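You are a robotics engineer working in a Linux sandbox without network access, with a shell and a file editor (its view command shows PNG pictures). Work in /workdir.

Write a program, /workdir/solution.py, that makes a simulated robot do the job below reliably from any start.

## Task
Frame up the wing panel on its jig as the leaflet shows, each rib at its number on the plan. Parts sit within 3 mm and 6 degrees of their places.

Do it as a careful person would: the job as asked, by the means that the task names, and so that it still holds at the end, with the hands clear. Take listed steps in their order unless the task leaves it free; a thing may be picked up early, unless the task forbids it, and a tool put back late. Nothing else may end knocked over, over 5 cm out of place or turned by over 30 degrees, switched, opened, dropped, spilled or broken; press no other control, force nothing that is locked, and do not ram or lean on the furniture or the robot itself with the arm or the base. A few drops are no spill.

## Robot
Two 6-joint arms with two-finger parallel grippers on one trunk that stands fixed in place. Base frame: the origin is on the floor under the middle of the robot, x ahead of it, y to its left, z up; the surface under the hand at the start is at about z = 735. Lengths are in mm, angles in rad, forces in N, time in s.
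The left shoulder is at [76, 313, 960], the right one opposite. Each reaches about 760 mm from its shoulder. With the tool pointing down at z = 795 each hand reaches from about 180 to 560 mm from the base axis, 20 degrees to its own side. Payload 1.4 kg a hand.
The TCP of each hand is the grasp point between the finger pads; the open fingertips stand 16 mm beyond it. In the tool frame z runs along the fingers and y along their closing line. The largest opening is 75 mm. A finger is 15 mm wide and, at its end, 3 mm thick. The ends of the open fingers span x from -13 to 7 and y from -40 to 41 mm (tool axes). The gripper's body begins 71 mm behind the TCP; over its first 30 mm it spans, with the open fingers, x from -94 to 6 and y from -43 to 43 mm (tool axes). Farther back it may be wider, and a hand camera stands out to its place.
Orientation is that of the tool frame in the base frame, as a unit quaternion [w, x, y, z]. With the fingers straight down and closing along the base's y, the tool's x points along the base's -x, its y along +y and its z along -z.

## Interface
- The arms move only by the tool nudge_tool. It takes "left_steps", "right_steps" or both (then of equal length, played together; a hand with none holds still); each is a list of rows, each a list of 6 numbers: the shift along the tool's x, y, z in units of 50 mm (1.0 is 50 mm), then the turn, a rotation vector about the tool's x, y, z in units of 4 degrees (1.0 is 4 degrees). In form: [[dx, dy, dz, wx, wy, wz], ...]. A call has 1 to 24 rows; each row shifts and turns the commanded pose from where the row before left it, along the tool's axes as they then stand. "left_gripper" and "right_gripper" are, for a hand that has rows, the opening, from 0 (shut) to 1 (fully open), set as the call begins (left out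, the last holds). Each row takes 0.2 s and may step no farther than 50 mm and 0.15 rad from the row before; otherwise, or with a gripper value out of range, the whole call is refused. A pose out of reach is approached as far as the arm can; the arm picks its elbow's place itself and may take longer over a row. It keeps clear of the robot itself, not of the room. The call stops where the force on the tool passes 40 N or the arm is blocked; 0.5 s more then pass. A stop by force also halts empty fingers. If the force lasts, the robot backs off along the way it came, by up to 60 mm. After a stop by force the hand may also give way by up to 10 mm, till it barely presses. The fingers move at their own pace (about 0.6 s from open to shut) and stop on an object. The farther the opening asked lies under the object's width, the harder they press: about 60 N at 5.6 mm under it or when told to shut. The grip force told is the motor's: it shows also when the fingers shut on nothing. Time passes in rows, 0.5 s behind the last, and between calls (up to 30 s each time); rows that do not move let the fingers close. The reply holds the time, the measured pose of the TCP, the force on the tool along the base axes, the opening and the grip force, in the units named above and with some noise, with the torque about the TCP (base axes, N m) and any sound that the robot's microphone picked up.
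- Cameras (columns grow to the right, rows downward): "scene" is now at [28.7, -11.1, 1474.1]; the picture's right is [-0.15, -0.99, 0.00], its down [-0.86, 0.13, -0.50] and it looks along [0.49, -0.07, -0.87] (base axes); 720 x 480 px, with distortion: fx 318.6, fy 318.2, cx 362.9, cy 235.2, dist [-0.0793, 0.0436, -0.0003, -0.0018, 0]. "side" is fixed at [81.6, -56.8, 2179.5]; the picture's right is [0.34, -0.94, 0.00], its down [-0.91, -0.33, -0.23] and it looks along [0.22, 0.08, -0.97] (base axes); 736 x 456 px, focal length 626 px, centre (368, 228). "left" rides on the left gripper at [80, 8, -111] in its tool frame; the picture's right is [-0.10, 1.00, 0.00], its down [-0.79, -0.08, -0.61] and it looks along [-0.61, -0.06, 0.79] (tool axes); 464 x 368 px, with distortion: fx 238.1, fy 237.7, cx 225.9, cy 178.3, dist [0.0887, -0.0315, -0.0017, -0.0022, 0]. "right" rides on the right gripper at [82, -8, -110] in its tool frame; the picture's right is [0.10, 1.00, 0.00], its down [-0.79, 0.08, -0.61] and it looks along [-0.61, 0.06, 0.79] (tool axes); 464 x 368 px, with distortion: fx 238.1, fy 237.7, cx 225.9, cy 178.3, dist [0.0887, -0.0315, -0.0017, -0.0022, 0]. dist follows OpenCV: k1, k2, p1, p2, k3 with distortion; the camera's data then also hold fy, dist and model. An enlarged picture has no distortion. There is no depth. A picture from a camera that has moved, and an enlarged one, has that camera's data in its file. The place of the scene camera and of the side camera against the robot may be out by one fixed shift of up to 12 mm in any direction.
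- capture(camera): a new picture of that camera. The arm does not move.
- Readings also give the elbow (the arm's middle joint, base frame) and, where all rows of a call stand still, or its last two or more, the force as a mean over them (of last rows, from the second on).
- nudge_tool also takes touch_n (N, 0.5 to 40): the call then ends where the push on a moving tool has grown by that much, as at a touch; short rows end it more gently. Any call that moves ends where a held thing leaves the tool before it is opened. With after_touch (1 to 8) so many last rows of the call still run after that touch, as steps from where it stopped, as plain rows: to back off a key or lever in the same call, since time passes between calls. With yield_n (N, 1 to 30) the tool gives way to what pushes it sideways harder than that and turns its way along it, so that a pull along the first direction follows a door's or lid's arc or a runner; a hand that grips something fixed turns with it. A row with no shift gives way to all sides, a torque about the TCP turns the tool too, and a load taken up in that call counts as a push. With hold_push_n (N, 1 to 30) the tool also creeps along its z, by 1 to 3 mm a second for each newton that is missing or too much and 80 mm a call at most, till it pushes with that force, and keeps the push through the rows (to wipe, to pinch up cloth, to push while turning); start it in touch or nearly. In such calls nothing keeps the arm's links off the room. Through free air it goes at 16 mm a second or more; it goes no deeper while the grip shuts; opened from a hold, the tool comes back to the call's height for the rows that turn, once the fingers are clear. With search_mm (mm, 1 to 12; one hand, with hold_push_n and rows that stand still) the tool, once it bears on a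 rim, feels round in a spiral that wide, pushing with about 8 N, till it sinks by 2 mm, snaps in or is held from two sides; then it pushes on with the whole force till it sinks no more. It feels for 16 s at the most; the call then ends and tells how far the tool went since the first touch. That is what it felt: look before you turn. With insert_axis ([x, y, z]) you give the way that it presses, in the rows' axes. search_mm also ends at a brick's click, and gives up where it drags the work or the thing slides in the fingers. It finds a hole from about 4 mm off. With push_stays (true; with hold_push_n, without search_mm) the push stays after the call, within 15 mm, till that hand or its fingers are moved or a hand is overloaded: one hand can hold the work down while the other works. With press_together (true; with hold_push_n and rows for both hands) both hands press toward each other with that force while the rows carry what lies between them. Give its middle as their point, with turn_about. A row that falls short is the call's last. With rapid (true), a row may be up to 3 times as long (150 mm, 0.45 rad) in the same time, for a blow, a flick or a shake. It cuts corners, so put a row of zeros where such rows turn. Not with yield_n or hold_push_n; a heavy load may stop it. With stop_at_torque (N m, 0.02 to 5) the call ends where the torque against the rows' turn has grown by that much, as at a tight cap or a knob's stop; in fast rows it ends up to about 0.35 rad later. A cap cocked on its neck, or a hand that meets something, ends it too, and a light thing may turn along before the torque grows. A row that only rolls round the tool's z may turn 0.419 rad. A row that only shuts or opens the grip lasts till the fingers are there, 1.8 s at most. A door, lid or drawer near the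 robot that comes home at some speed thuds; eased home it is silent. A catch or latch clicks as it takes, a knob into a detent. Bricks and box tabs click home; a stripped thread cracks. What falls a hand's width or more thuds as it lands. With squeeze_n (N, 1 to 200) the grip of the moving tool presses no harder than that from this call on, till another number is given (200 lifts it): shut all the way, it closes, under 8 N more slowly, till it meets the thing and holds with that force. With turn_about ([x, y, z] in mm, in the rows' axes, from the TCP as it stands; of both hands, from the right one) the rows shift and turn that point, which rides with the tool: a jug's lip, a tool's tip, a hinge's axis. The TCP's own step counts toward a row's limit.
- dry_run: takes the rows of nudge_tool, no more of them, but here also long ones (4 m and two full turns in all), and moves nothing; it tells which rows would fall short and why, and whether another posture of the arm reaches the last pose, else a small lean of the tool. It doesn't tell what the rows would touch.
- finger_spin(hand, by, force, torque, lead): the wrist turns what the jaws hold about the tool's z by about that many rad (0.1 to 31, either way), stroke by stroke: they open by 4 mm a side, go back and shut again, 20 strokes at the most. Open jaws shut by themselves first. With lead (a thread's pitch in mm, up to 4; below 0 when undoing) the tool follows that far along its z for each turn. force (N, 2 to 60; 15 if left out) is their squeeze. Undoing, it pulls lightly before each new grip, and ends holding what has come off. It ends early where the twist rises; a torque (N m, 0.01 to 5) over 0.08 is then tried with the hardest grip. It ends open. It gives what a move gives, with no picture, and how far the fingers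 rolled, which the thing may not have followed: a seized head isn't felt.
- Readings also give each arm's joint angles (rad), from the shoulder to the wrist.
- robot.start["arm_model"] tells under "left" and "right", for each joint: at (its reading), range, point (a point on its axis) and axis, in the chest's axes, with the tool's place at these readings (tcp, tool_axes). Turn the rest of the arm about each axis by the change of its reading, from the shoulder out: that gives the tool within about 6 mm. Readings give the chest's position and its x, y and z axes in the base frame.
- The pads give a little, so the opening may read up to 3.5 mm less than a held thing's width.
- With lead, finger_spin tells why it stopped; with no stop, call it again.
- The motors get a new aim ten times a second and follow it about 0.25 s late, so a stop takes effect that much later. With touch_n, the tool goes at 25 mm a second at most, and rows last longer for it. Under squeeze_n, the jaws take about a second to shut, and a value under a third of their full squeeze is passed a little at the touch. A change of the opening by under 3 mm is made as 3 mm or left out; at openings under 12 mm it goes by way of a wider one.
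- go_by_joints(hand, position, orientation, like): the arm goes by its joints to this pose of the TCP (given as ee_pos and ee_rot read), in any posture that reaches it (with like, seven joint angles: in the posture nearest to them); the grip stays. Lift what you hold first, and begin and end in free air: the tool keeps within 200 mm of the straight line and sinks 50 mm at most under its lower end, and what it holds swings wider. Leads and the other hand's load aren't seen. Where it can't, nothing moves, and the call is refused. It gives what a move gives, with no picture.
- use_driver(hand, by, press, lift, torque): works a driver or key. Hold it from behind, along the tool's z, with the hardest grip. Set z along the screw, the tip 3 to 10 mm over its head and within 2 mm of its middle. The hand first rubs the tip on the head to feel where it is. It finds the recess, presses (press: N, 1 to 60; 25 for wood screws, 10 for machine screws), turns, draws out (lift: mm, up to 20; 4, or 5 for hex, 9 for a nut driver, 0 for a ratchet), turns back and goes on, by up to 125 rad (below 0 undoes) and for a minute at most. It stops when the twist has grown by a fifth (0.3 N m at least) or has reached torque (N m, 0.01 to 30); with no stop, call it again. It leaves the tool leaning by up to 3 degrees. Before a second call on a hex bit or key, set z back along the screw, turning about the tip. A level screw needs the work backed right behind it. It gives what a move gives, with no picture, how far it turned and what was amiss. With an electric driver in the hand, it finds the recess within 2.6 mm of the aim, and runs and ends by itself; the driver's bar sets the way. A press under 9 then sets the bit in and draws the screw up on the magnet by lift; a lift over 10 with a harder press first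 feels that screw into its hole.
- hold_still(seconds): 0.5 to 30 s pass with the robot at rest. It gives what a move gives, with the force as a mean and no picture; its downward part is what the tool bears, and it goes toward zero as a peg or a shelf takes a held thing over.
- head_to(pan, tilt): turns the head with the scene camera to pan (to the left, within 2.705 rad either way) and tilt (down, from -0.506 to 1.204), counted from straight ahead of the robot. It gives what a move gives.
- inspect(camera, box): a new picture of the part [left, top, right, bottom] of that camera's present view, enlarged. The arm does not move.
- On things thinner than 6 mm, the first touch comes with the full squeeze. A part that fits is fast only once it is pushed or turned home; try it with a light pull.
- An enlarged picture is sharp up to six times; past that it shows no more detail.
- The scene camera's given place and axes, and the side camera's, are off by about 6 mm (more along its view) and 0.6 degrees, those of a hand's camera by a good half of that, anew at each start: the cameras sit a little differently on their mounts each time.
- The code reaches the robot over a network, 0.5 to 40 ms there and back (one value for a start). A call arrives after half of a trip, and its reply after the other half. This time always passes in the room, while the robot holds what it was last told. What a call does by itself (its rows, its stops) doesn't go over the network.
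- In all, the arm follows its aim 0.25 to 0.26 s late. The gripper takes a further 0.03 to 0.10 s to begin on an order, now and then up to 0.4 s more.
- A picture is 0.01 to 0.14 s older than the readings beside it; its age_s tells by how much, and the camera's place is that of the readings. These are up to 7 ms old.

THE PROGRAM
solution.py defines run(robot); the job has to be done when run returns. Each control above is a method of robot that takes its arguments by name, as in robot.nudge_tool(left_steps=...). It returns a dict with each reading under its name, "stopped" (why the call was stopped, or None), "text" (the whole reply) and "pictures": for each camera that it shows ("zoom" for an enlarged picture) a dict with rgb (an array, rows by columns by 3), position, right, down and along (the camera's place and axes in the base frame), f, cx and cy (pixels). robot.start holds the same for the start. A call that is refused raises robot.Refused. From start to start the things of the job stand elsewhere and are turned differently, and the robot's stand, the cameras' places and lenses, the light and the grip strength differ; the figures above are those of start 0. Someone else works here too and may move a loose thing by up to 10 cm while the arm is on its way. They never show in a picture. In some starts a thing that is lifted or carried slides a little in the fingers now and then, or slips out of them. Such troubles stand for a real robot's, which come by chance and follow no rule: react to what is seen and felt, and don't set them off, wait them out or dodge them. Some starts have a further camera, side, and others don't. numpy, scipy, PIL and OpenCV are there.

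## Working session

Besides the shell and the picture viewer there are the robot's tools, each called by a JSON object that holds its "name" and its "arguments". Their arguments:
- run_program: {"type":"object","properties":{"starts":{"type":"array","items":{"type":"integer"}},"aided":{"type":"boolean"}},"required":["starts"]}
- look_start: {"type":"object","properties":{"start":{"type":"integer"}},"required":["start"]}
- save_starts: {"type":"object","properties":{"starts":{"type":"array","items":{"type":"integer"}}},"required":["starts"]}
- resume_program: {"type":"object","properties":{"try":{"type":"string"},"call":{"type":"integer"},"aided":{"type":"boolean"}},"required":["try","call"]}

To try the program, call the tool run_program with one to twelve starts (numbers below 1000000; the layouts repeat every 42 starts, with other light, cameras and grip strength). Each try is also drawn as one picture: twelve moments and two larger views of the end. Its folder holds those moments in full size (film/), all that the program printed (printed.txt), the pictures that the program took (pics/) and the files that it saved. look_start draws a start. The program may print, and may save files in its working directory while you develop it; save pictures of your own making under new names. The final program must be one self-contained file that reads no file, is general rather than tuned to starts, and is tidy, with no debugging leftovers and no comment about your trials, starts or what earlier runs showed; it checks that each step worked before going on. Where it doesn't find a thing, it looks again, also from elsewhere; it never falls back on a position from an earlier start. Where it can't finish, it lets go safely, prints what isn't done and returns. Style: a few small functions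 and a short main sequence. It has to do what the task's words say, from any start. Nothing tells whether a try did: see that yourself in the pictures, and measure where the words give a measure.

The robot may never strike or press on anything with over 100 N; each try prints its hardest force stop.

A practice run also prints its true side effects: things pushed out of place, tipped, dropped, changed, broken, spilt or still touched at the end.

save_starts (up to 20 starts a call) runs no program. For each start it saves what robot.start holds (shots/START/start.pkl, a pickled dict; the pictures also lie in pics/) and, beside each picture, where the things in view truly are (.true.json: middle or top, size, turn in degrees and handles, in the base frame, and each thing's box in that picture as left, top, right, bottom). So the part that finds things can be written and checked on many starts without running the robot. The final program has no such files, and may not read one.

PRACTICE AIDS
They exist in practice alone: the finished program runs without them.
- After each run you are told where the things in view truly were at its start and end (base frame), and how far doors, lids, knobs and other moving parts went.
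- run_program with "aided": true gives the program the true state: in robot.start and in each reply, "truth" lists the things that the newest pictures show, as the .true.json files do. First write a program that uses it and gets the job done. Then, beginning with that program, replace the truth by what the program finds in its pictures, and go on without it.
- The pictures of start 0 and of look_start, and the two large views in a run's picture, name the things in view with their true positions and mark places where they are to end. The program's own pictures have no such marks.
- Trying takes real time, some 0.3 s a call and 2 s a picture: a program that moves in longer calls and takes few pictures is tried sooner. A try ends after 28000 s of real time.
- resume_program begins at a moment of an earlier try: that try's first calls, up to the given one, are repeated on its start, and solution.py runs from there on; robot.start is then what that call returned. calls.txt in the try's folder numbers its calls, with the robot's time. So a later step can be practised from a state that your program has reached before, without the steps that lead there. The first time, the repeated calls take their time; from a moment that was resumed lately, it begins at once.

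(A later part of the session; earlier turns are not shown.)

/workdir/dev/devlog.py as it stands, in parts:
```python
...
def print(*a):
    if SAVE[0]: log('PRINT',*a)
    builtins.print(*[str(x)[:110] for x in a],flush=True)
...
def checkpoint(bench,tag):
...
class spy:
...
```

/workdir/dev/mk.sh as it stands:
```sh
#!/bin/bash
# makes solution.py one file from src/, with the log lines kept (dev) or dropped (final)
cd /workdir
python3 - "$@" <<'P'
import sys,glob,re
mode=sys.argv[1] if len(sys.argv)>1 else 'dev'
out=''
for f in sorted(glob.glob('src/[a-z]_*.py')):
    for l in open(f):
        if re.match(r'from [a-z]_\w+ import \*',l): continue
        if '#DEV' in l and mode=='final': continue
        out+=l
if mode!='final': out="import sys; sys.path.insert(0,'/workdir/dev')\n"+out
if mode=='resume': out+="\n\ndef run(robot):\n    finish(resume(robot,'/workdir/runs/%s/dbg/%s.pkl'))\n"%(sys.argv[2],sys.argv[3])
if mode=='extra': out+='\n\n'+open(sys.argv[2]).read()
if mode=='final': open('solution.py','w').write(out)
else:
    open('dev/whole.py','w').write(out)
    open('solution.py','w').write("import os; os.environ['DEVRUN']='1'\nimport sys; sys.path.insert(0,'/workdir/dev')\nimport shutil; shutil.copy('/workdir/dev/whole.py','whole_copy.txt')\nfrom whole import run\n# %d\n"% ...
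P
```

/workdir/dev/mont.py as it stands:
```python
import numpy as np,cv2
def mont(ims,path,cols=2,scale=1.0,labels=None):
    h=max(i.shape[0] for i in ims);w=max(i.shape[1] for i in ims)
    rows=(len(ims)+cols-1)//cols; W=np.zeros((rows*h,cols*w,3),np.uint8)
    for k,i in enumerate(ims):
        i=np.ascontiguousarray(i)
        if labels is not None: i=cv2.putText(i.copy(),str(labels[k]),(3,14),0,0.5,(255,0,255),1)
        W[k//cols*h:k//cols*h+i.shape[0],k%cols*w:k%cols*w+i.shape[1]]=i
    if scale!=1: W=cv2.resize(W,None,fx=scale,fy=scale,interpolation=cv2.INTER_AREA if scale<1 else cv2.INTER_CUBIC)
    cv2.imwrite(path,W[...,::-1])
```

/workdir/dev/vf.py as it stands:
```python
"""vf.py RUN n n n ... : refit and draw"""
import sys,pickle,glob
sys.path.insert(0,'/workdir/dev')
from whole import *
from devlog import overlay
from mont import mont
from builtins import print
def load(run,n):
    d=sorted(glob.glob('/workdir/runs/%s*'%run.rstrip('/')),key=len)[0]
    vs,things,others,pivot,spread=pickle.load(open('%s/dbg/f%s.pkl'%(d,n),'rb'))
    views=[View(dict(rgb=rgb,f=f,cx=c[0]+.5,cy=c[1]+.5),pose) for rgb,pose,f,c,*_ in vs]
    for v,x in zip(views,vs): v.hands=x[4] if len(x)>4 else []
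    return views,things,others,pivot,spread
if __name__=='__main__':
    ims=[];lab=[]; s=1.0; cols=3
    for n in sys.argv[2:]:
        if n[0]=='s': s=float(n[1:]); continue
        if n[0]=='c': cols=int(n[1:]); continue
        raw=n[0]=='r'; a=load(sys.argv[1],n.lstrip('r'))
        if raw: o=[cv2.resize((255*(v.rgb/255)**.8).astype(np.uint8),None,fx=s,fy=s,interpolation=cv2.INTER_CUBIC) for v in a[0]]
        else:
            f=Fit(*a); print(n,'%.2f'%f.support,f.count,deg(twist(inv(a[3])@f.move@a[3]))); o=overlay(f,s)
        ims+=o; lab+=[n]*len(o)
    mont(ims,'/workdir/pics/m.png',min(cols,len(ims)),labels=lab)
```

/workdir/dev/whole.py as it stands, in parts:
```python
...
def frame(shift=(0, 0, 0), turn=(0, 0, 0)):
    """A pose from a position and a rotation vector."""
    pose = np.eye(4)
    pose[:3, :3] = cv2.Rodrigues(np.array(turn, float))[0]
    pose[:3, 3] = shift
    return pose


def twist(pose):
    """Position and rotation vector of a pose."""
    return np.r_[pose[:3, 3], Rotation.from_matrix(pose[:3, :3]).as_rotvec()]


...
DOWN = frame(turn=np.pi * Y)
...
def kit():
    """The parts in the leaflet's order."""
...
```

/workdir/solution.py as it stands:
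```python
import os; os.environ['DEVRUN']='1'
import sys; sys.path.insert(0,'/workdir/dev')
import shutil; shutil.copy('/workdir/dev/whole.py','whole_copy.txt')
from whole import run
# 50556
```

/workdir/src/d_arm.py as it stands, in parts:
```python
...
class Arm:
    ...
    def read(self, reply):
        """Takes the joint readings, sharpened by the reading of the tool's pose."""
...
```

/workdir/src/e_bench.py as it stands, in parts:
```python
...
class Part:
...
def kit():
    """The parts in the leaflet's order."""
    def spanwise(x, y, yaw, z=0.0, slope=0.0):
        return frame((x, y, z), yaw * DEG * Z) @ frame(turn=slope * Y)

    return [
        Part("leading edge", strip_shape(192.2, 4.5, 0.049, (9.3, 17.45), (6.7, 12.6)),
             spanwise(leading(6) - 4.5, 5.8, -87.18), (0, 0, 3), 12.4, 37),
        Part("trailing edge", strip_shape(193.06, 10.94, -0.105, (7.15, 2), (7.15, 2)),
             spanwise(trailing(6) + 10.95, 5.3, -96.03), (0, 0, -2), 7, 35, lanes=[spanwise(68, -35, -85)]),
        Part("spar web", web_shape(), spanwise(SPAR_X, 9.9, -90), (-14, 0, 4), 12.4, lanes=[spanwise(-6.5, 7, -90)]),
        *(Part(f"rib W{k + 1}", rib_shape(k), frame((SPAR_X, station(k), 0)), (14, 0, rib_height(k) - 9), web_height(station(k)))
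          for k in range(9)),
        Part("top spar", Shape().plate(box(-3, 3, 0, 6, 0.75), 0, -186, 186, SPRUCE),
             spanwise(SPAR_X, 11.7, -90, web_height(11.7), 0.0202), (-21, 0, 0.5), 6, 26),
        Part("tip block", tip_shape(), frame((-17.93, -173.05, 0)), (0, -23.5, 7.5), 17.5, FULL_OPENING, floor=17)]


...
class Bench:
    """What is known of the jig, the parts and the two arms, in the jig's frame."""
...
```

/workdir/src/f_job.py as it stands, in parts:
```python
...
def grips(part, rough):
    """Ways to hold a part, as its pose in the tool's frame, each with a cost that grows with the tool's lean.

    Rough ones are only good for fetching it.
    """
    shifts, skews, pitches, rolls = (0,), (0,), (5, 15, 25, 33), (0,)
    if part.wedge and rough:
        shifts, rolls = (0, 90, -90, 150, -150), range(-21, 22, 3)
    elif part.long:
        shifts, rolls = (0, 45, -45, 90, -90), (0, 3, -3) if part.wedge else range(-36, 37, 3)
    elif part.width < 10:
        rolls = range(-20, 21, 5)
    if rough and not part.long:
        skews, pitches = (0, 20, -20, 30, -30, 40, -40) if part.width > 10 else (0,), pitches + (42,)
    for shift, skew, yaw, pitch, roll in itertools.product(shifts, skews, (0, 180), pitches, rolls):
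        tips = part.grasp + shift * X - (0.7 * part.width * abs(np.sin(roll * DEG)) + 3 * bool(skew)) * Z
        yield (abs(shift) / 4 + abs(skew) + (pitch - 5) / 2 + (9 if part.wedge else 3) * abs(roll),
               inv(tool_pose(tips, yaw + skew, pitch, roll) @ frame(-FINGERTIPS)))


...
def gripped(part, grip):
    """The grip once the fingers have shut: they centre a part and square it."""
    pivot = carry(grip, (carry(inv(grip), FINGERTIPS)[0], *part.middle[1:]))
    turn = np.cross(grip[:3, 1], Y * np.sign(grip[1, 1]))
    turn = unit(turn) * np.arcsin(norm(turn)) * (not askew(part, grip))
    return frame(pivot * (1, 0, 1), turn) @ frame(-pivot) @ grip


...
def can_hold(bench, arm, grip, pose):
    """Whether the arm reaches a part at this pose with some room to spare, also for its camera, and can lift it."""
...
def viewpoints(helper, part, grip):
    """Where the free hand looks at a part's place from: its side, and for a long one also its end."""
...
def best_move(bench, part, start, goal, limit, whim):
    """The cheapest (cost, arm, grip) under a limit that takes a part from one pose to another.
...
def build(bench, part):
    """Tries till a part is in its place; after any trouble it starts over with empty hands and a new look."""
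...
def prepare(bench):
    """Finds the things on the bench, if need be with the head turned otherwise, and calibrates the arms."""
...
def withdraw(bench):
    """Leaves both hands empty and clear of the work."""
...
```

```bash
cd /workdir; dev/mk.sh; cd dev; cat > t24.py <<'E'
from vf import *
import devlog, whole, time
old,start=pickle.load(open('../runs/024_start0/dbg/leading_edge.pkl','rb'))
class R: pass
r=R(); r.start=start
bench=Bench(r)
for a,b in zip(bench.arms,old.arms): a.mount=b.mount
whole.note=lambda *a,**k:None
store=[p.pose for p in old.parts]; K=kit(); store[12]=store[12]@frame(turn=np.pi*Z)
def desc(m):
    c,arm,grip=m
    if arm is None: return 'none'
    tp=twist(inv(grip)@DOWN); fd=inv(grip)[:3,2]
    return '%.0f %s p%d/r%d @%d'%(c,arm.side[0],np.degrees(np.arcsin(abs(fd[0]))).round(),np.degrees(np.arctan2(abs(fd[1]),-fd[2])).round(),tp[0])
for jx,jy in [(493,-70),(493,-20),(493,30),(500,40)]:
    for a in bench.arms: a.base=frame((-jx,-jy,-763)); a.errors*=0; a.local=np.eye(4)
    bench.parts=K=kit()
    for p,s in zip(K,store): p.pose=s
    K[0].pose=K[0].place;K[0].done=True
    p=K[1]; st=p.lanes[0]
    print(jx,jy,'fetch',desc(best_move(bench,p,p.pose,st,np.inf,0)),'onward',desc(best_move(bench,p,st,p.place,np.inf,0)))
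    for lean,grip in grips(p,False):
        for arm in bench.arms:
            a,b=can_hold(bench,arm,grip,st),can_hold(bench,arm,gripped(p,grip),p.place)
            if a or b: print('   ',desc((lean,arm,grip)),a,b,len(viewpoints(arm.mate,p,gripped(p,grip)))) if jy==30 else 0
E
time python3 t24.py
```

```text
493 -70 fetch 198 r p25/r15 @95 onward 79 r p15/r3 @92
493 -20 fetch 213 r p25/r15 @155 onward 98 r p25/r3 @95
493 30 fetch 206 l p33/r15 @-97 onward none
    25 l p33/r0 @-52 True False 2
    52 l p33/r3 @-52 True False 2
    32 r p25/r0 @95 False True 2
    60 r p25/r3 @95 False True 2
    60 r p25/r3 @95 False True 2
    36 r p33/r0 @97 False True 2
    64 r p33/r3 @97 False True 2
    64 r p33/r3 @97 False True 2
    32 l p25/r0 @-95 True False 2
    60 l p25/r3 @-95 True False 2
    36 l p33/r0 @-97 True False 2
    64 l p33/r3 @-97 True False 2
    64 l p33/r3 @-97 True False 2
500 40 fetch 231 l p25/r18 @-95 onward none
real	0m37.323s
user	0m34.946s
sys	0m0.604s
```

```bash
cd /workdir; cat src/b_shapes.py
```

```text
from a_geo import *
# ---------------------------------------------------------------- shapes of the kit

# How a surface looks: its log brightness, log red/blue and log green/red.
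MAT, PAPER, WOOD = (-0.6, 0, 0.5), (0, 0, 0), (0, 0.6, 0)
SPRUCE, ORANGE, STEEL, UNKNOWN = (0, 0.76, -0.1), (-0.4, 1.0, -0.3), (-0.7, 0, 0), (np.nan,) * 3


class Shape:
    """Flat faces, with points along their edges and along any printed lines."""

    def __init__(self):
        self.faces, self.normals = [], np.zeros((0, 3))
        self.looks, self.patch = np.zeros((0, 3)), np.zeros(0, int)
        self.edges, self.lines, self.corners = np.zeros((0, 8)), np.zeros((0, 6)), np.zeros((0, 3))

    @staticmethod
    def along(a, b):
        count = int(np.ceil(1.3 * norm(b - a) ** 0.7))
        steps = (np.arange(count)[:, None] + 1) / (count + 1)
        return np.c_[a + steps * (b - a), np.tile(unit(b - a), (count, 1))]

    def line(self, a, b):
        self.lines = np.r_[self.lines, self.along(np.r_[a, 0.], np.r_[b, 0.])]

    def loft(self, rings, look, smooth=False):
        """Adds the solid whose cross-sections are these rings of points."""
        rings = np.array(rings, float)
        points, first = rings.reshape(-1, 3), len(self.faces)
        index = np.arange(len(points)).reshape(rings.shape[:2])
        loops = [index[0, ::-1], index[-1]]
        loops += [np.array([a[i - 1], a[i], b[i], b[i - 1]])
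                  for a, b in zip(index, index[1:]) for i in range(len(a))]
        areas = np.array([np.cross(points[f], points[np.roll(f, -1)]).sum(0) for f in loops])
        normals = unit(areas) * np.sign(sum(a @ points[f[0]] for a, f in zip(areas, loops)))
        owner = {(a, b): first + k for k, f in enumerate(loops) for a, b in zip(f, np.roll(f, -1))}
        for (a, b), face in owner.items():
            if a < b:
                row = self.along(points[a], points[b])
                self.edges = np.r_[self.edges, np.c_[row, np.tile([face, owner[b, a]], (len(row), 1))]]
        self.faces += [points[f] for f in loops]
        self.normals = np.r_[self.normals, normals]
        self.looks = np.r_[self.looks, np.tile(look, (len(loops), 1))]
        self.patch = np.r_[self.patch, first + np.arange(len(loops)) * (not smooth)]
        self.corners = np.r_[self.corners, points]
        return self

    def plate(self, outline, axis, low, high, look):
        """Adds an outline drawn out along one axis."""
        return self.loft([np.insert(np.array(outline, float), axis, w, 1) for w in (low, high)], look)

    def post(self, x, y, profile, look):
        turn = np.arange(12) * np.pi / 6
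        return self.loft([np.c_[x + r * np.cos(turn), y + r * np.sin(turn), z + 0 * turn]
                          for r, z in profile], look, smooth=True)


def box(a0, a1, b0, b1, bevel=0.0):
    if not bevel:
        return [(a0, b0), (a1, b0), (a1, b1), (a0, b1)]
    return [(a0 + bevel, b0), (a1 - bevel, b0), (a1, b0 + bevel), (a1, b1 - bevel),
            (a1 - bevel, b1), (a0 + bevel, b1), (a0, b1 - bevel), (a0, b0 + bevel)]


def slot(at, width, mouth, floor, bevel):
    """Outline of a slot with a bevelled mouth, toward growing first coordinate."""
    lip = mouth + bevel * np.sign(floor - mouth)
    a, b = at - width / 2, at + width / 2
    return [(a - bevel, mouth), (a, lip), (a, floor), (b, floor), (b, lip), (b + bevel, mouth)]


# The jig's frame: origin in the middle of the plan, x to the trailing edge, y to the root.
SPAR_X, MAT_Z, RAIL_Z = -34.5, -16.0, -4.0


def station(k):
    return 190 - 45.0 * k


def taper(y, root, tip):
    """What is root at the first rib and tip at the last one, at this y."""
    return root + (tip - root) * (station(0) - y) / 360


def leading(y):
    return taper(y, -84.58, -66.81)


def trailing(y):
    return taper(y, 69.28, 31.28)


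def web_height(y):
    return taper(y, 18.7, 11.4)


def rib_height(k):
    return taper(station(k), 24.6, 17.4)


def jig_shape():
    jig = Shape().loft([np.insert(box(b - 107, 107 - b, b - 235, 235 - b), 2, z, 1)
                        for b, z in ((0, MAT_Z + 1.2), (0, -1.1), (1.1, -0.05))], WOOD)
    jig.plate(box(-103.45, 104.7, -230.05, 230.05), 2, -0.05, 0, PAPER)
    jig.plate(box(198.5, 209.6, 0, 12.35, 1), 0, -100.7, 97.8, ORANGE)
    jig.plate(box(74.5, 80.5, 0, 3, 1), 0, SPAR_X - 5.5, SPAR_X + 5.5, ORANGE)
    pins = [(17.7, station(k) + side, 10) for k in range(9) for side in (-4.3, 4.3)]
    pins += [(36.75, -188.6, 7), (-71.4, -188.6, 10), (-0.3, -192.05, 7.8), (-42.35, -192.05, 7.8)]
    for y in (167.5, -147.5):
        for middle, half, height in ((SPAR_X, 4.4, 9), (leading(y) - 4.5, 6.85, 10), (trailing(y) + 11, 13.35, 7)):
            pins += [(middle - half, y, height), (middle + half, y, height)]
    for x, y, height in pins:
        jig.post(x, y, ((2, 0), (2, height - 3.6), (0.9, height)), STEEL)
    for y in map(station, range(9)):
        for side in (-2.49, 2.49):
            jig.line((leading(y), y + side), (trailing(y), y + side))
    for x in (lambda y: SPAR_X - 2.92, lambda y: SPAR_X + 2.92, leading, lambda y: leading(y) - 9.06,
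              trailing, lambda y: trailing(y) + 21.97):
        jig.line((x(190), 190), (x(-175), -175))
    return jig


def rib_shape(k):
    """Origin at the foot of its slot, x to the tail."""
    nose, chord, depth = taper(station(k), np.array([-49.05, 151.86, 9.45]), np.array([-31.3, 96.09, 5.6]))
    tail, height = nose + chord, rib_height(k)
    top = [(nose + x * chord, z * height) for x, z in ((0, 0.71), (0.05, 0.83), (0.17, 0.98), (0.55, 0.91), (0.8, 0.64))]
    top[3:3] = slot(0, 6.5, height, height - 5.9, 1)
    foot = [(nose, 1), (nose + 1, 0)] + slot(0, 4.6, 0, depth, 1.25) + [(tail - 1, 0), (tail, 1)]
    return Shape().plate(top + [(tail, 6.65)] + foot[::-1], 1, -2, 2, WOOD)


def web_shape():
    """Origin at the middle of its foot, x to the tip."""
    top = [(-188, web_height(198))]
    for y in map(station, range(9)):
        top += slot(10 - y, 4.6, web_height(y), web_height(y) / 2 - 0.35, 1.25)
    foot = [(-188, 0)] + slot(-67.5, 6.6, 0, 3.4, 1) + [(188, 0)]
    return Shape().plate(top + [(188, web_height(-178))] + foot[::-1], 1, -2, 2, WOOD)


def strip_shape(half_length, half_width, sweep, *heights):
    """A wedge along x with ends cut askew, from the heights of its two sides at the root and at the tip."""
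    return Shape().loft([[(x + y * sweep, y, z) for y, z in np.c_[np.array([-1, 1, 1, -1]) * half_width, (0, 0, rear, front)]]
                         for x, (front, rear) in zip((-half_length, half_length), heights)], WOOD)


def tip_shape():
    """Origin at the middle of the foot of its flat side, x along that side to the trailing edge, y to the root."""
    turn = np.linspace(0, np.pi, 11)
    outline = [(46.2, 0), *zip(46.2 * np.cos(turn), -13 - 34 * np.sin(turn)), (-46.2, 0)]
    outline += slot(-16.45, 7, 0, -6.2, 0)[1:-1] + slot(35.65, 7, 0, -6.2, 0)[1:-1]
    tip = Shape().plate(outline, 2, 0, 12, WOOD)
    for x in (-24.4, 17.6):
        tip.post(x, -19, ((2.6, 12), (2.6, 12.05)), (-1.2, 0.6, 0))
    return tip


def fingertip_shape(width):
    """The very ends of the fingers, in the tool's frame."""
    tips = Shape()
    for side in (-1, 1):
        tips.loft([np.insert(box(back, 6.6, side * (width / 2 + 0.1), side * (width / 2 + thick)), 2, z, 1)
                   for back, thick, z in ((-3.75, 3.0, 16), (-18.2, 5.8, 0))], (-2, 0, 0))
    tips.edges = tips.edges[tips.edges[:, 2] > 1]
    return tips


def hand_shape(width):
    """Generous outlines of the fingers, the gripper's body and its camera, in the tool's frame."""
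    hand = Shape().plate(box(-96, 10, -46, 46), 2, -190, -62, UNKNOWN).plate(box(10, 108, -32, 32), 2, -150, -95, UNKNOWN)
    for side in (-1, 1):
        hand.loft([np.insert(box(back, 8.5, side * (width / 2 - 0.5), side * (width / 2 + thick)), 2, z, 1)
                   for back, thick, z in ((-7, 5, 18), (-32, 12, -12), (-96, 34, -62))], UNKNOWN)
    return hand
```

```bash
cd /workdir; cat src/a_geo.py src/c_vision.py
```

```text
import copy
import itertools
from contextlib import suppress

import cv2
import numpy as np
from numpy.linalg import inv, norm
from scipy.ndimage import gaussian_filter1d
from scipy.optimize import least_squares, linear_sum_assignment
from scipy.spatial.transform import Rotation

from devlog import note, deg, checkpoint, resume, spy, print  #DEV
# ---------------------------------------------------------------- geometry (mm, rad)

DEG = np.pi / 180
X, Y, Z = np.eye(3)


def frame(shift=(0, 0, 0), turn=(0, 0, 0)):
    """A pose from a position and a rotation vector."""
    pose = np.eye(4)
    pose[:3, :3] = cv2.Rodrigues(np.array(turn, float))[0]
    pose[:3, 3] = shift
    return pose


def twist(pose):
    """Position and rotation vector of a pose."""
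    return np.r_[pose[:3, 3], Rotation.from_matrix(pose[:3, :3]).as_rotvec()]


def from_axes(position, axes):
    pose = frame(position)
    u, _, v = np.linalg.svd(np.transpose(axes))
    pose[:3, :3] = u @ v
    return pose


def carry(pose, points):
    return np.asarray(points, float) @ pose[:3, :3].T + pose[:3, 3]


def gap(a, b):
    """Shift and turn that lead from pose a to pose b, along the outer axes."""
    return np.r_[b[:3, 3] - a[:3, 3], Rotation.from_matrix(b[:3, :3] @ a[:3, :3].T).as_rotvec()]


def unit(v):
    return v / (norm(v, axis=-1, keepdims=True) + 1e-12)


from b_shapes import *
# ---------------------------------------------------------------- fitting shapes to pictures

LINE = 3
RANDOM = np.random.default_rng(0)


def camera_pose(picture):
    return from_axes(picture["position"], [picture[k] for k in ("right", "down", "along")])


def enlarged(robot, camera, pose, points):
    """A new picture, from the camera at this pose, that just takes in these points (or everything)."""
    points = np.array([[-9, -9, 1], [9, 9, 1.]]) if points is None else carry(inv(pose), points)
    told = robot.start["pictures"][camera]
    size = np.array(told["rgb"].shape[1::-1])
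    uv = np.clip(points[:, :2] / np.maximum(points[:, 2:], 1) * told["f"] + (told["cx"], told["cy"]), 0, size)
    half = size / 2 * np.clip((np.ptp(uv, axis=0) / size).max(), 0.2, 1)
    middle = np.clip((uv.min(0) + uv.max(0)) / 2, half, size - half)
    area = np.clip(np.r_[middle - half, middle + half], 0, np.r_[size, size])
    return robot.inspect(camera=camera, box=area.tolist())["pictures"]["zoom"]


def moved(move, things):
    return [(shape, move @ pose) for shape, pose in things]


def padded(points, margin):
    """The points, each moved by the margin along every axis, either way."""
    return (np.reshape(points, (-1, 1, 3)) + margin * np.r_[np.eye(3), -np.eye(3)]).reshape(-1, 3)


class View:
    """An undistorted picture, the pose of its camera, and the hands that may hide things in it."""

    def __init__(self, picture, pose):
        self.rgb, self.pose, self.hands = picture["rgb"].astype(np.float32), pose, []
        self.f, self.centre = picture["f"], np.array([picture["cx"], picture["cy"]]) - 0.5
        self.size = np.array(self.rgb.shape[1::-1])

    def project(self, points):
        p = carry(inv(self.pose), points)
        return p[..., :2] / np.maximum(p[..., 2:], 1) * self.f + self.centre

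    def on_plane(self, uv, height):
        """The points at this height that are seen at these pixels."""
        rays = np.insert((uv - self.centre) / self.f, 2, 1, -1) @ self.pose[:3, :3].T
        return self.pose[:3, 3] + rays * (height - self.pose[2, 3]) / rays[..., 2:]

    def around(self, points, margin):
        """The part of this view around these points."""
        uv, part = self.project(points), copy.copy(self)
        low = np.clip(uv.min(0) - margin, 0, self.size - 16).astype(int)
        high = np.clip(uv.max(0) + margin, low + 16, self.size).astype(int)
        part.rgb, part.centre, part.size = self.rgb[low[1]:high[1], low[0]:high[0]], self.centre - low, high - low
        return part

    def inside(self, uv, margin):
        return ((uv > margin) & (uv < self.size - 1 - margin)).all(-1)

    def motion(self, points, pivot):
        """How the points move in the picture with each shift and turn about the pivot."""
        axes = pivot[:3, :3].T
        moves = np.concatenate([np.broadcast_to(axes, (len(points), 3, 3)),
                                np.cross(axes, (points - pivot[:3, 3])[:, None])], 1)
        return (self.project(points[:, None] + 1e-4 * moves) - self.project(points)[:, None]) * 1e4


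def tones(rgb):
    r, g, b = np.moveaxis(np.log(np.maximum(rgb, 0) + 10), -1, 0)
    return np.stack([(r + g) / 2, r - b, g - r], -1)


def clip_near(face):
    if face[:, 2].min() > 15:
        return face
    kept = []
    for a, b in zip(np.roll(face, 1, 0), face):
        if (a[2] > 15) != (b[2] > 15):
            kept.append(a + (b - a) * (15 - a[2]) / (b[2] - a[2]))
        if b[2] > 15:
            kept.append(b)
    return np.array(kept)


def render(view, things):
    """The number of the face seen at each pixel, counted through all things; -1 where there is none."""
    seen, nearness = np.full(view.size[::-1], -1), np.zeros(view.size[::-1], np.float32)
    u, v = (((np.arange(n) - c) / view.f).astype(np.float32) for n, c in zip(view.size, view.centre))
    first = 0
    for shape, pose in things:
        local = inv(view.pose) @ pose
        points = carry(local, np.concatenate(shape.faces))
        starts = np.cumsum([0] + [len(f) for f in shape.faces])
        normals = shape.normals @ local[:3, :3].T
        reach = (normals * points[starts[:-1]]).sum(1)
        beyond = np.c_[points[:, :2] < points[:, 2:] * (u[0], v[0]), points[:, :2] > points[:, 2:] * (u[-1], v[-1])]
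        for k in np.flatnonzero((reach < -1e-3) & ~np.logical_and.reduceat(beyond, starts[:-1]).any(1)):
            face = clip_near(points[starts[k]:starts[k + 1]])
            if len(face) < 3:
                continue
            uv = face[:, :2] / face[:, 2:] * view.f + view.centre
            (u0, v0), (u1, v1) = np.maximum(uv.min(0), 0).astype(int), np.minimum(uv.max(0) + 2, view.size).astype(int)
            if u0 < u1 and v0 < v1:
                mask = cv2.fillPoly(np.zeros((v1 - v0, u1 - u0), np.uint8),
                                    [np.round((uv - (u0, v0)) * 16).astype(np.int32)], 1, shift=4)
                a, b, c = (normals[k] / reach[k]).astype(np.float32)
                near = a * u[u0:u1] + (b * v[v0:v1, None] + c)
                front = (mask > 0) & (near > nearness[v0:v1, u0:u1])
                nearness[v0:v1, u0:u1][front], seen[v0:v1, u0:u1][front] = near[front], first + k
        first += len(shape.faces)
    return seen


def features(view, things, others):
    """Visible edge and line points of the things, as rows of: point, picture normal, tone, weight."""
    seen = render(view, things + others)
    starts = np.cumsum([0] + [len(shape.faces) for shape, _ in things + others])
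    patch = np.concatenate([s.patch + k for (s, _), k in zip(things + others, starts)] + [[-1]])
    normals = np.concatenate([s.normals @ pose[:3, :3].T for s, pose in things + others] + [[Z]])
    looks = np.concatenate([s.looks for s, _ in things + others] + [[UNKNOWN]])
    looks[:, 0] += 0.9 * (np.maximum(normals[:, 2], 0) - 1)
    rows = [np.zeros((0, 7))]
    for (shape, pose), first in zip(things, starts):
        for marks in (shape.edges, shape.lines):
            points = carry(pose, marks[:, :3])
            uv = view.project(points)
            across = unit(view.project(points + 0.1 * marks[:, 3:6] @ pose[:3, :3].T) - uv)[:, ::-1] * (1, -1)
            keep = view.inside(uv, 6) & ((points - view.pose[:3, 3]) @ view.pose[:3, 2] > 20)
            marks, points, uv, across = marks[keep], points[keep], uv[keep], across[keep]
            at = np.round(uv[:, None] + across[:, None] * np.array([-3.5, -1.6, 1.6, 3.5])[:, None]).astype(int)
            beside = seen[at[..., 1], at[..., 0]]
            if marks.shape[1] == 6:
                tone, weight = np.full(len(uv), LINE), 2.0 * (np.abs(looks[beside] - PAPER) < 0.05).all((1, 2))
            else:
                own = marks[:, 6:].astype(int) + first
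                facing = (normals[own] * (view.pose[:3, 3] - points)[:, None]).sum(2) > 0
                shown = (patch[beside[:, 1:3], None] == patch[own][:, None]).any(1) & facing
                bare = (beside >= first) & (beside < first + len(shape.faces))
                outline = (facing.sum(1) == 1) & (shown.any(1) | (bare[:, 1] != bare[:, 2]))
                crease = shown.all(1) & (patch[own[:, 0]] != patch[own[:, 1]])
                step = np.nan_to_num(looks[beside[:, 2]] - looks[beside[:, 1]]) * (0.4, 1, 0.9)
                tone = np.abs(step).argmax(1)
                step = step[np.arange(len(tone)), tone]
                clean = (np.abs(looks[beside[:, ::2]] - looks[beside[:, 1::2]]) < 0.25).all((1, 2))
                weight = (outline | crease) * (np.abs(step) > 0.15) * np.where(clean, 1, 0.2)
                across = across * np.sign(step)[:, None]
            rows.append(np.c_[points, across, tone, weight][weight > 0])
    return np.concatenate(rows)


def candidates(view, rows, reach):
    """For each feature the offsets along its normal where the picture has such an edge, and their weights."""
    uv, across, tone = view.project(rows[:, :3]), rows[:, 3:5], rows[:, 5].astype(int)
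    steps = np.arange(-reach - 4, reach + 4.1, 0.5)
    profile = 0
    for slide in (-2.25, -0.75, 0.75, 2.25):
        at = (uv + slide * across[:, ::-1] * (1, -1))[:, None] + steps[:, None] * across[:, None]
        profile += cv2.remap(view.rgb, at.astype(np.float32), None, cv2.INTER_CUBIC, None, cv2.BORDER_REPLICATE) / 4
    toned = tones(gaussian_filter1d(profile, 1.2, 1))
    rise = (toned[:, 10:-2] - toned[:, 2:-10])[np.arange(len(uv)), :, tone % LINE]
    sharp = norm(gaussian_filter1d(profile, 1.6, 1, order=1), axis=2)[:, 6:-6]
    left, middle, right = toned[:, :-12, 0], toned[:, 6:-6, 0], toned[:, 12:, 0]
    line = (tone == LINE)[:, None]
    peak = np.where(line, (left + right) / 2 - middle, sharp)
    strength = np.where(line, (np.minimum(left, right) - middle - 0.008) / 0.05, np.minimum(rise / 0.15, sharp / 2.5) - 0.2)
    a, b, c = peak[:, :-2], peak[:, 1:-1], peak[:, 2:]
    top = (b > a) & (b >= c)
    offset = steps[7:-7] + 0.25 * (a - c) / np.where(top, a - 2 * b + c, 1e9)
    weight = np.clip(strength[:, 1:-1], 0, 1) * top
    weight *= np.sqrt(np.abs(b) / (np.abs(b * (weight > 0)).max(1, keepdims=True) + 1e-9))
    best = np.argsort(-weight, 1)[:, :3]
    return np.take_along_axis(offset, best, 1), np.take_along_axis(weight, best, 1)


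def edge_maps(view, kinds):
    """Half-size maps of how much each place looks like a feature of a kind (tone and one of 16 directions)."""
    toned = tones(cv2.GaussianBlur(view.rgb, (0, 0), 0.9))
    slopes = [cv2.resize(cv2.Sobel(toned, -1, *d), None, fx=0.5, fy=0.5, interpolation=cv2.INTER_AREA) for d in ((1, 0), (0, 1))]
    light, maps = np.ascontiguousarray(toned[..., 0]), []
    for tone, turn in (divmod(kind, 16) for kind in kinds):
        c, s = np.cos(turn * np.pi / 8), np.sin(turn * np.pi / 8)
        if tone == LINE:
            sides = [np.roll(light, (round(k * s), round(k * c)), (0, 1)) for k in (-3, 3)]
            strength = cv2.resize(np.maximum(np.minimum(*sides) - light, 0), slopes[0].shape[1::-1], interpolation=cv2.INTER_AREA) / 0.04
        else:
            du, dv = slopes[0][..., tone], slopes[1][..., tone]
            strength = (c * du + s * dv - 1.2 * np.abs(s * du - c * dv)) / (0.6, 0.35, 0.3)[tone]
        maps.append(np.clip(strength - 0.2, 0, 1).astype(np.float32))
    return maps


def search(views, found, pivot, spread):
    """The likeliest shift and turn about the pivot, in units of the spread, from coarse to fine."""
    flow = np.concatenate([v.motion(r[:, :3], pivot) for v, r in zip(views, found)]) * spread[:, None]
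    rows = np.concatenate(found)
    slope = np.einsum("nkj,nj->nk", flow, rows[:, 3:5])
    lever = ((slope @ inv(slope.T @ slope / len(rows) + 4 * np.eye(6))) * slope).sum(1) * np.sqrt(rows[:, 6]) + 1e-9
    chosen = np.searchsorted(np.cumsum(lever), (np.arange(300) + 0.5) / 300 * lever.sum())
    flow, rows = flow[chosen], rows[chosen]
    source = np.repeat(np.arange(len(views)), [len(r) for r in found])[chosen]
    kind = rows[:, 5].astype(int) * 16 + np.round(np.arctan2(rows[:, 4], rows[:, 3]) * 8 / np.pi).astype(int) % 16
    pairs, layer = np.unique(np.c_[source, kind], axis=0, return_inverse=True)
    maps = sum((edge_maps(v, pairs[pairs[:, 0] == k, 1]) for k, v in enumerate(views)), [])
    uv = np.concatenate([v.project(r[:, :3]) for v, r in zip(views, found)])[chosen]
    metric = np.einsum("nkj,nlj->kl", flow, flow) / len(flow)
    height, width = np.max([m.shape for m in maps], 0) + 2
    blur, best, scatter = max(np.sqrt(np.trace(metric)) / 5, 1.5), np.zeros((1, 6)), np.eye(6) * 1.3
    while blur > 1.2:
        stack = np.zeros((len(maps), height, width), np.float32)
        for k, m in enumerate(maps):
            soft = cv2.GaussianBlur(m, (0, 0), blur / 2)
            soft = (soft - 0.6 * cv2.blur(soft, (int(3 * blur) | 1,) * 2)) * blur
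            stack[k, 1:m.shape[0] + 1, 1:m.shape[1] + 1] = np.minimum(soft, 1)
        for count in (4000, 1500):
            trial = np.r_[best, best[RANDOM.integers(len(best), size=count)] + RANDOM.normal(size=(count, 6)) @ scatter.T]
            at = [np.clip((uv[:, j] + trial @ flow[..., j].T) / 2 + 1.25, 0, n - 1).astype(int) for j, n in enumerate((width, height))]
            score = stack[layer.ravel(), at[1], at[0]].mean(1) - 0.002 * (trial ** 2).sum(1)
            best = trial[np.argsort(-score)[:25]]
            scatter = np.linalg.cholesky(inv(2 * np.eye(6) + metric / (0.6 * blur) ** 2))
        blur /= 1.8
    return best[0]


class Fit:
    """Moves things about a pivot, within a spread along its axes, till their edges lie on the pictures'.

    move: the change of their poses. support: the share of their edges that was found.
    doubt: what is left of the spread.
    """

    def __init__(self, views, things, others, pivot, spread):
        self.args = [(v.rgb.astype(np.uint8), v.pose.copy(), v.f, v.centre, v.hands) for v in views], things, others, pivot, spread  #DEV
        spread = np.array(spread, float) * (1, 1, 1, DEG, DEG, DEG)
        self.move, self.support, self.doubt, self.count = np.eye(4), 0.0, spread, 0
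        state, corners = np.zeros(6), np.concatenate([carry(pose, shape.corners) for shape, pose in things])
        views = [v.around(padded(corners, 3 * spread[:3].max()), 30) for v in views]
        views = [v for v in views if v.size.min() > 20]
        for reach in (None, 6, 3):
            here = pivot @ frame(*(state * spread).reshape(2, 3))
            found = [features(v, moved(self.move, things), others + v.hands) for v in views]
            used = [(v, r) for v, r in zip(views, found) if len(r) > 3]
            if sum(len(r) for _, r in used) < 15:
                self.support = 0.0
                return
            if reach:
                state = self.refine(used, here, spread, state, reach)
            else:
                state = search(*zip(*used), here, spread)
            self.move = pivot @ frame(*(state * spread).reshape(2, 3)) @ inv(pivot)

    def refine(self, used, pivot, spread, start, reach):
        rows = np.concatenate([r for _, r in used])
        slope = np.concatenate([np.einsum("nkj,nj->nk", v.motion(r[:, :3], pivot), r[:, 3:5]) for v, r in used]) * spread
        offset, strength = (np.concatenate(c) for c in zip(*(candidates(v, r, reach) for v, r in used)))
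        step = np.zeros(6)
        for width in np.geomspace(reach / 2, reach / 4, 8):
            belief = strength * np.exp(-0.5 * ((offset - (slope @ step)[:, None]) / width) ** 2)
            belief /= belief.sum(1, keepdims=True) + 0.1
            weight = belief * rows[:, 6:]
            knowledge = slope.T @ (slope * weight.sum(1, keepdims=True)) + np.eye(6)
            step = np.linalg.solve(knowledge, slope.T @ (weight * offset).sum(1) - start)
        total = slope.T @ (slope * rows[:, 6:]) + np.eye(6)
        lever = ((slope @ inv(total)) * slope).sum(1) * rows[:, 6]
        self.support = lever @ belief.sum(1) / lever.sum()
        self.doubt, self.count = np.sqrt(np.diag(inv(knowledge))) * spread, int(belief.sum())
        self.used, self.belief, self.resid = used, belief.sum(1), (belief * (offset - (slope @ step)[:, None])).sum(1) / (belief.sum(1) + 1e-9)  #DEV
        return start + step




def track(views, things, others, pivot, spread, enough=0.7):
    """A fit that also searches much farther off, unless it has found enough nearby."""
    near = Fit(views, things, others, pivot, spread)
    if near.support > enough:
        return near
    rough = Fit(views, things, others, pivot, np.multiply(spread, 4))
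    far = Fit(views, moved(rough.move, things), others, rough.move @ pivot, spread)
    far.move = far.move @ rough.move
    if far.support > near.support + 0.1: note('   WIDE', near.support, far.support, deg(twist(inv(pivot) @ far.move @ pivot)))  #DEV
    far.args = near.args  #DEV
    return far if far.support > near.support + 0.1 else near
```

```bash
cd /workdir; python3 - <<'E'
import re
p='src/e_bench.py'; s=open(p).read()
s=s.replace("(0, 0, -2), 7, 35, lanes=[spanwise(68, -35, -85)]),","(0, 0, -2), 7, 35,\n             lanes=[spanwise(-6.5, 32.5, -90, 6.6, 0.0343)]),")
open(p,'w').write(s)
p='src/f_job.py'; s=open(p).read()
s=s.replace("(0, 90, -90, 150, -150), range(-21, 22, 3)","(0, 45, -45, 90, -90, 135, -135), range(-21, 22, 3)")
open(p,'w').write(s)
E
dev/mk.sh; cd dev; sed -i 's/for jx,jy in .*/for jx,jy in [(443,-120),(443,-70),(443,-20),(443,30),(493,-70),(493,-20),(493,30),(500,40)]:/; /for lean,grip in grips/,$d' t24.py; echo "    print('   direct',desc(best_move(bench,p,p.pose,p.place,np.inf,0)))" >> t24.py; time python3 t24.py
```

```text
443 -120 fetch 65 r p33/r3 @52 onward 1 r p5/r0 @0
   direct 65 r p33/r3 @52
443 -70 fetch 76 r p33/r3 @97 onward 11 r p5/r0 @44
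   direct 76 r p33/r3 @97
443 -20 fetch 88 r p33/r3 @142 onward 22 r p5/r0 @89
   direct none
443 30 fetch 87 l p33/r3 @-142 onward 25 l p5/r0 @-44
   direct none
493 -70 fetch 190 r p25/r15 @95 onward 45 r p15/r0 @92
   direct none
493 -20 fetch 206 r p33/r15 @142 onward 60 r p25/r0 @95
   direct none
493 30 fetch 196 l p33/r15 @-97 onward 80 r p25/r0 @95
   direct none
500 40 fetch 215 l p33/r18 @-52 onward 92 r p33/r0 @97
   direct none
real	0m30.730s
user	0m30.026s
sys	0m0.570s
```

```bash
cd /workdir; cat > dev/x2.py <<'E'
def run(robot):
    robot = spy(robot)
    bench = Bench(robot)
    prepare(bench)
    for part in bench.parts[:2]:
        checkpoint(bench, part.name)
        build(bench, part)
    withdraw(bench)
E
dev/mk.sh extra dev/x2.py; cat dev/devlog.py | head -80
```

```text
import numpy as np, cv2, os, pickle, time, builtins
np.set_printoptions(precision=2,suppress=True,linewidth=220)
N=[0]; T0=time.time(); SAVE=[bool(os.environ.get('DEVRUN'))]; LOG=[None]
def log(*a):
    if not SAVE[0]: return builtins.print(*a)
    if LOG[0] is None: LOG[0]=open('log.txt','w')
    builtins.print(*a,file=LOG[0],flush=True)
def print(*a):
    if SAVE[0]: log('PRINT',*a)
    builtins.print(*[str(x)[:110] for x in a],flush=True)
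def deg(t): return np.array(t)*[1,1,1,57.3,57.3,57.3]
def overlay(fit,s=1.5,gamma=.8):
    out=[];k=0
    for v,r in getattr(fit,'used',[]):
        im=cv2.resize((255*(v.rgb/255)**gamma).astype(np.uint8),None,fx=s,fy=s,interpolation=cv2.INTER_CUBIC)
        for p,b,w in zip(v.project(r[:,:3]),fit.belief[k:k+len(r)],r[:,6]):
            cv2.circle(im,tuple(np.round(((p+.5)*s-.5)*16).astype(int)),12,((0,160,0) if w>.5 else (0,200,255)) if b>.5 else (255,0,0),-1,cv2.LINE_AA,4)
        k+=len(r); out.append(im)
    return out
CUR=[None]; SEEN={}; VERB=[None]
def note(*a,fit=None,truth=False):
    tag=''
    if truth and CUR[0] in SEEN and 'wing jig' in SEEN: tag='true '+str(SEEN[CUR[0]]-SEEN['wing jig']*[1,1,0,0,0]-[0,0,763,0,0])
    if fit is not None:
        N[0]+=1; tag='[f%d]'%N[0]
        if SAVE[0]:
            os.makedirs('dbg',exist_ok=True)
            pickle.dump(getattr(fit,'args',None),open('dbg/f%d.pkl'%N[0],'wb'))
    log(*[('%.2f'%x if isinstance(x,(float,np.floating)) else np.array(x) if isinstance(x,list) else x) for x in a],tag)
def checkpoint(bench,tag):
    r=bench.robot
    CUR[0]={'leading edge':'leading edge strip','trailing edge':'trailing edge strip','spar web':'slotted spar web','tip block':'wing tip block'}.get(tag,tag.replace('rib W','rib'))
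    if not SAVE[0]: return
    os.makedirs('dbg',exist_ok=True)
    for o in [bench,*bench.arms]: o.robot=None
    pickle.dump((bench,r.start),open('dbg/%s.pkl'%tag.replace(' ','_'),'wb'))
    for o in [bench,*bench.arms]: o.robot=r
    log('== checkpoint',tag,'calls',r._n,'robot time',max(a.reply['time'] for a in bench.arms),'real %.0f cpu %.0f'%(time.time()-T0,time.process_time()))
class spy:
    def __init__(s,robot,start=None):
        s._r=robot; s.start=start or robot.start; s.Refused=robot.Refused; s._seen=SEEN; s._n=0
    def __getattr__(s,k):
        f=getattr(s._r,k)
        def call(**a):
            s._n+=1
            try: r=f(**a)
            except s.Refused as e: log('        REFUSED',k,e); raise
            for t in r.get('truth') or []:
                key=t['name'] if t['name']!='numbered rib' else 'rib%d'%(1+round((152-max(t['size']))/7))
                v=np.array(t['centre']+[t['yaw'],t['tilt']]); o=s._seen.get(key); s._seen[key]=v
                if o is not None:
                    d=v-o; d[3]=(d[3]+180)%360-180
                    if np.abs(d).max()>1.5 and key not in ('green project board',CUR[0]): log('        TRUTH',key,v,'change',d)
            if VERB[0] and k!='inspect': log('          call',s._n,k,[(h,np.array(r[h+'_joint angles'])[[0,1,3,4,5,6]].round(3).tolist(),r[h+'_contact_force'],r[h+'_ee_pos']) for h in VERB[0]])
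            if r.get('stopped'): log('        STOPPED call',s._n,r['stopped'][:90],[(h,np.array(r[h+'_joint angles'])[[0,1,3,4,5,6]].round(2).tolist(),r[h+'_contact_force']) for h in ('left','right') if h in r['stopped']])
            if 'sound' in r['text'].lower() or 'heard' in r['text'].lower(): log('        SOUND',[l for l in r['text'].split('\n') if 'sound' in l.lower() or 'heard' in l.lower()])
            return r
        return call
def resume(robot,path):
    bench,start=pickle.load(open(path,'rb'))
    r=spy(robot,start)
    for o in [bench,*bench.arms]: o.robot=r
    return bench
```

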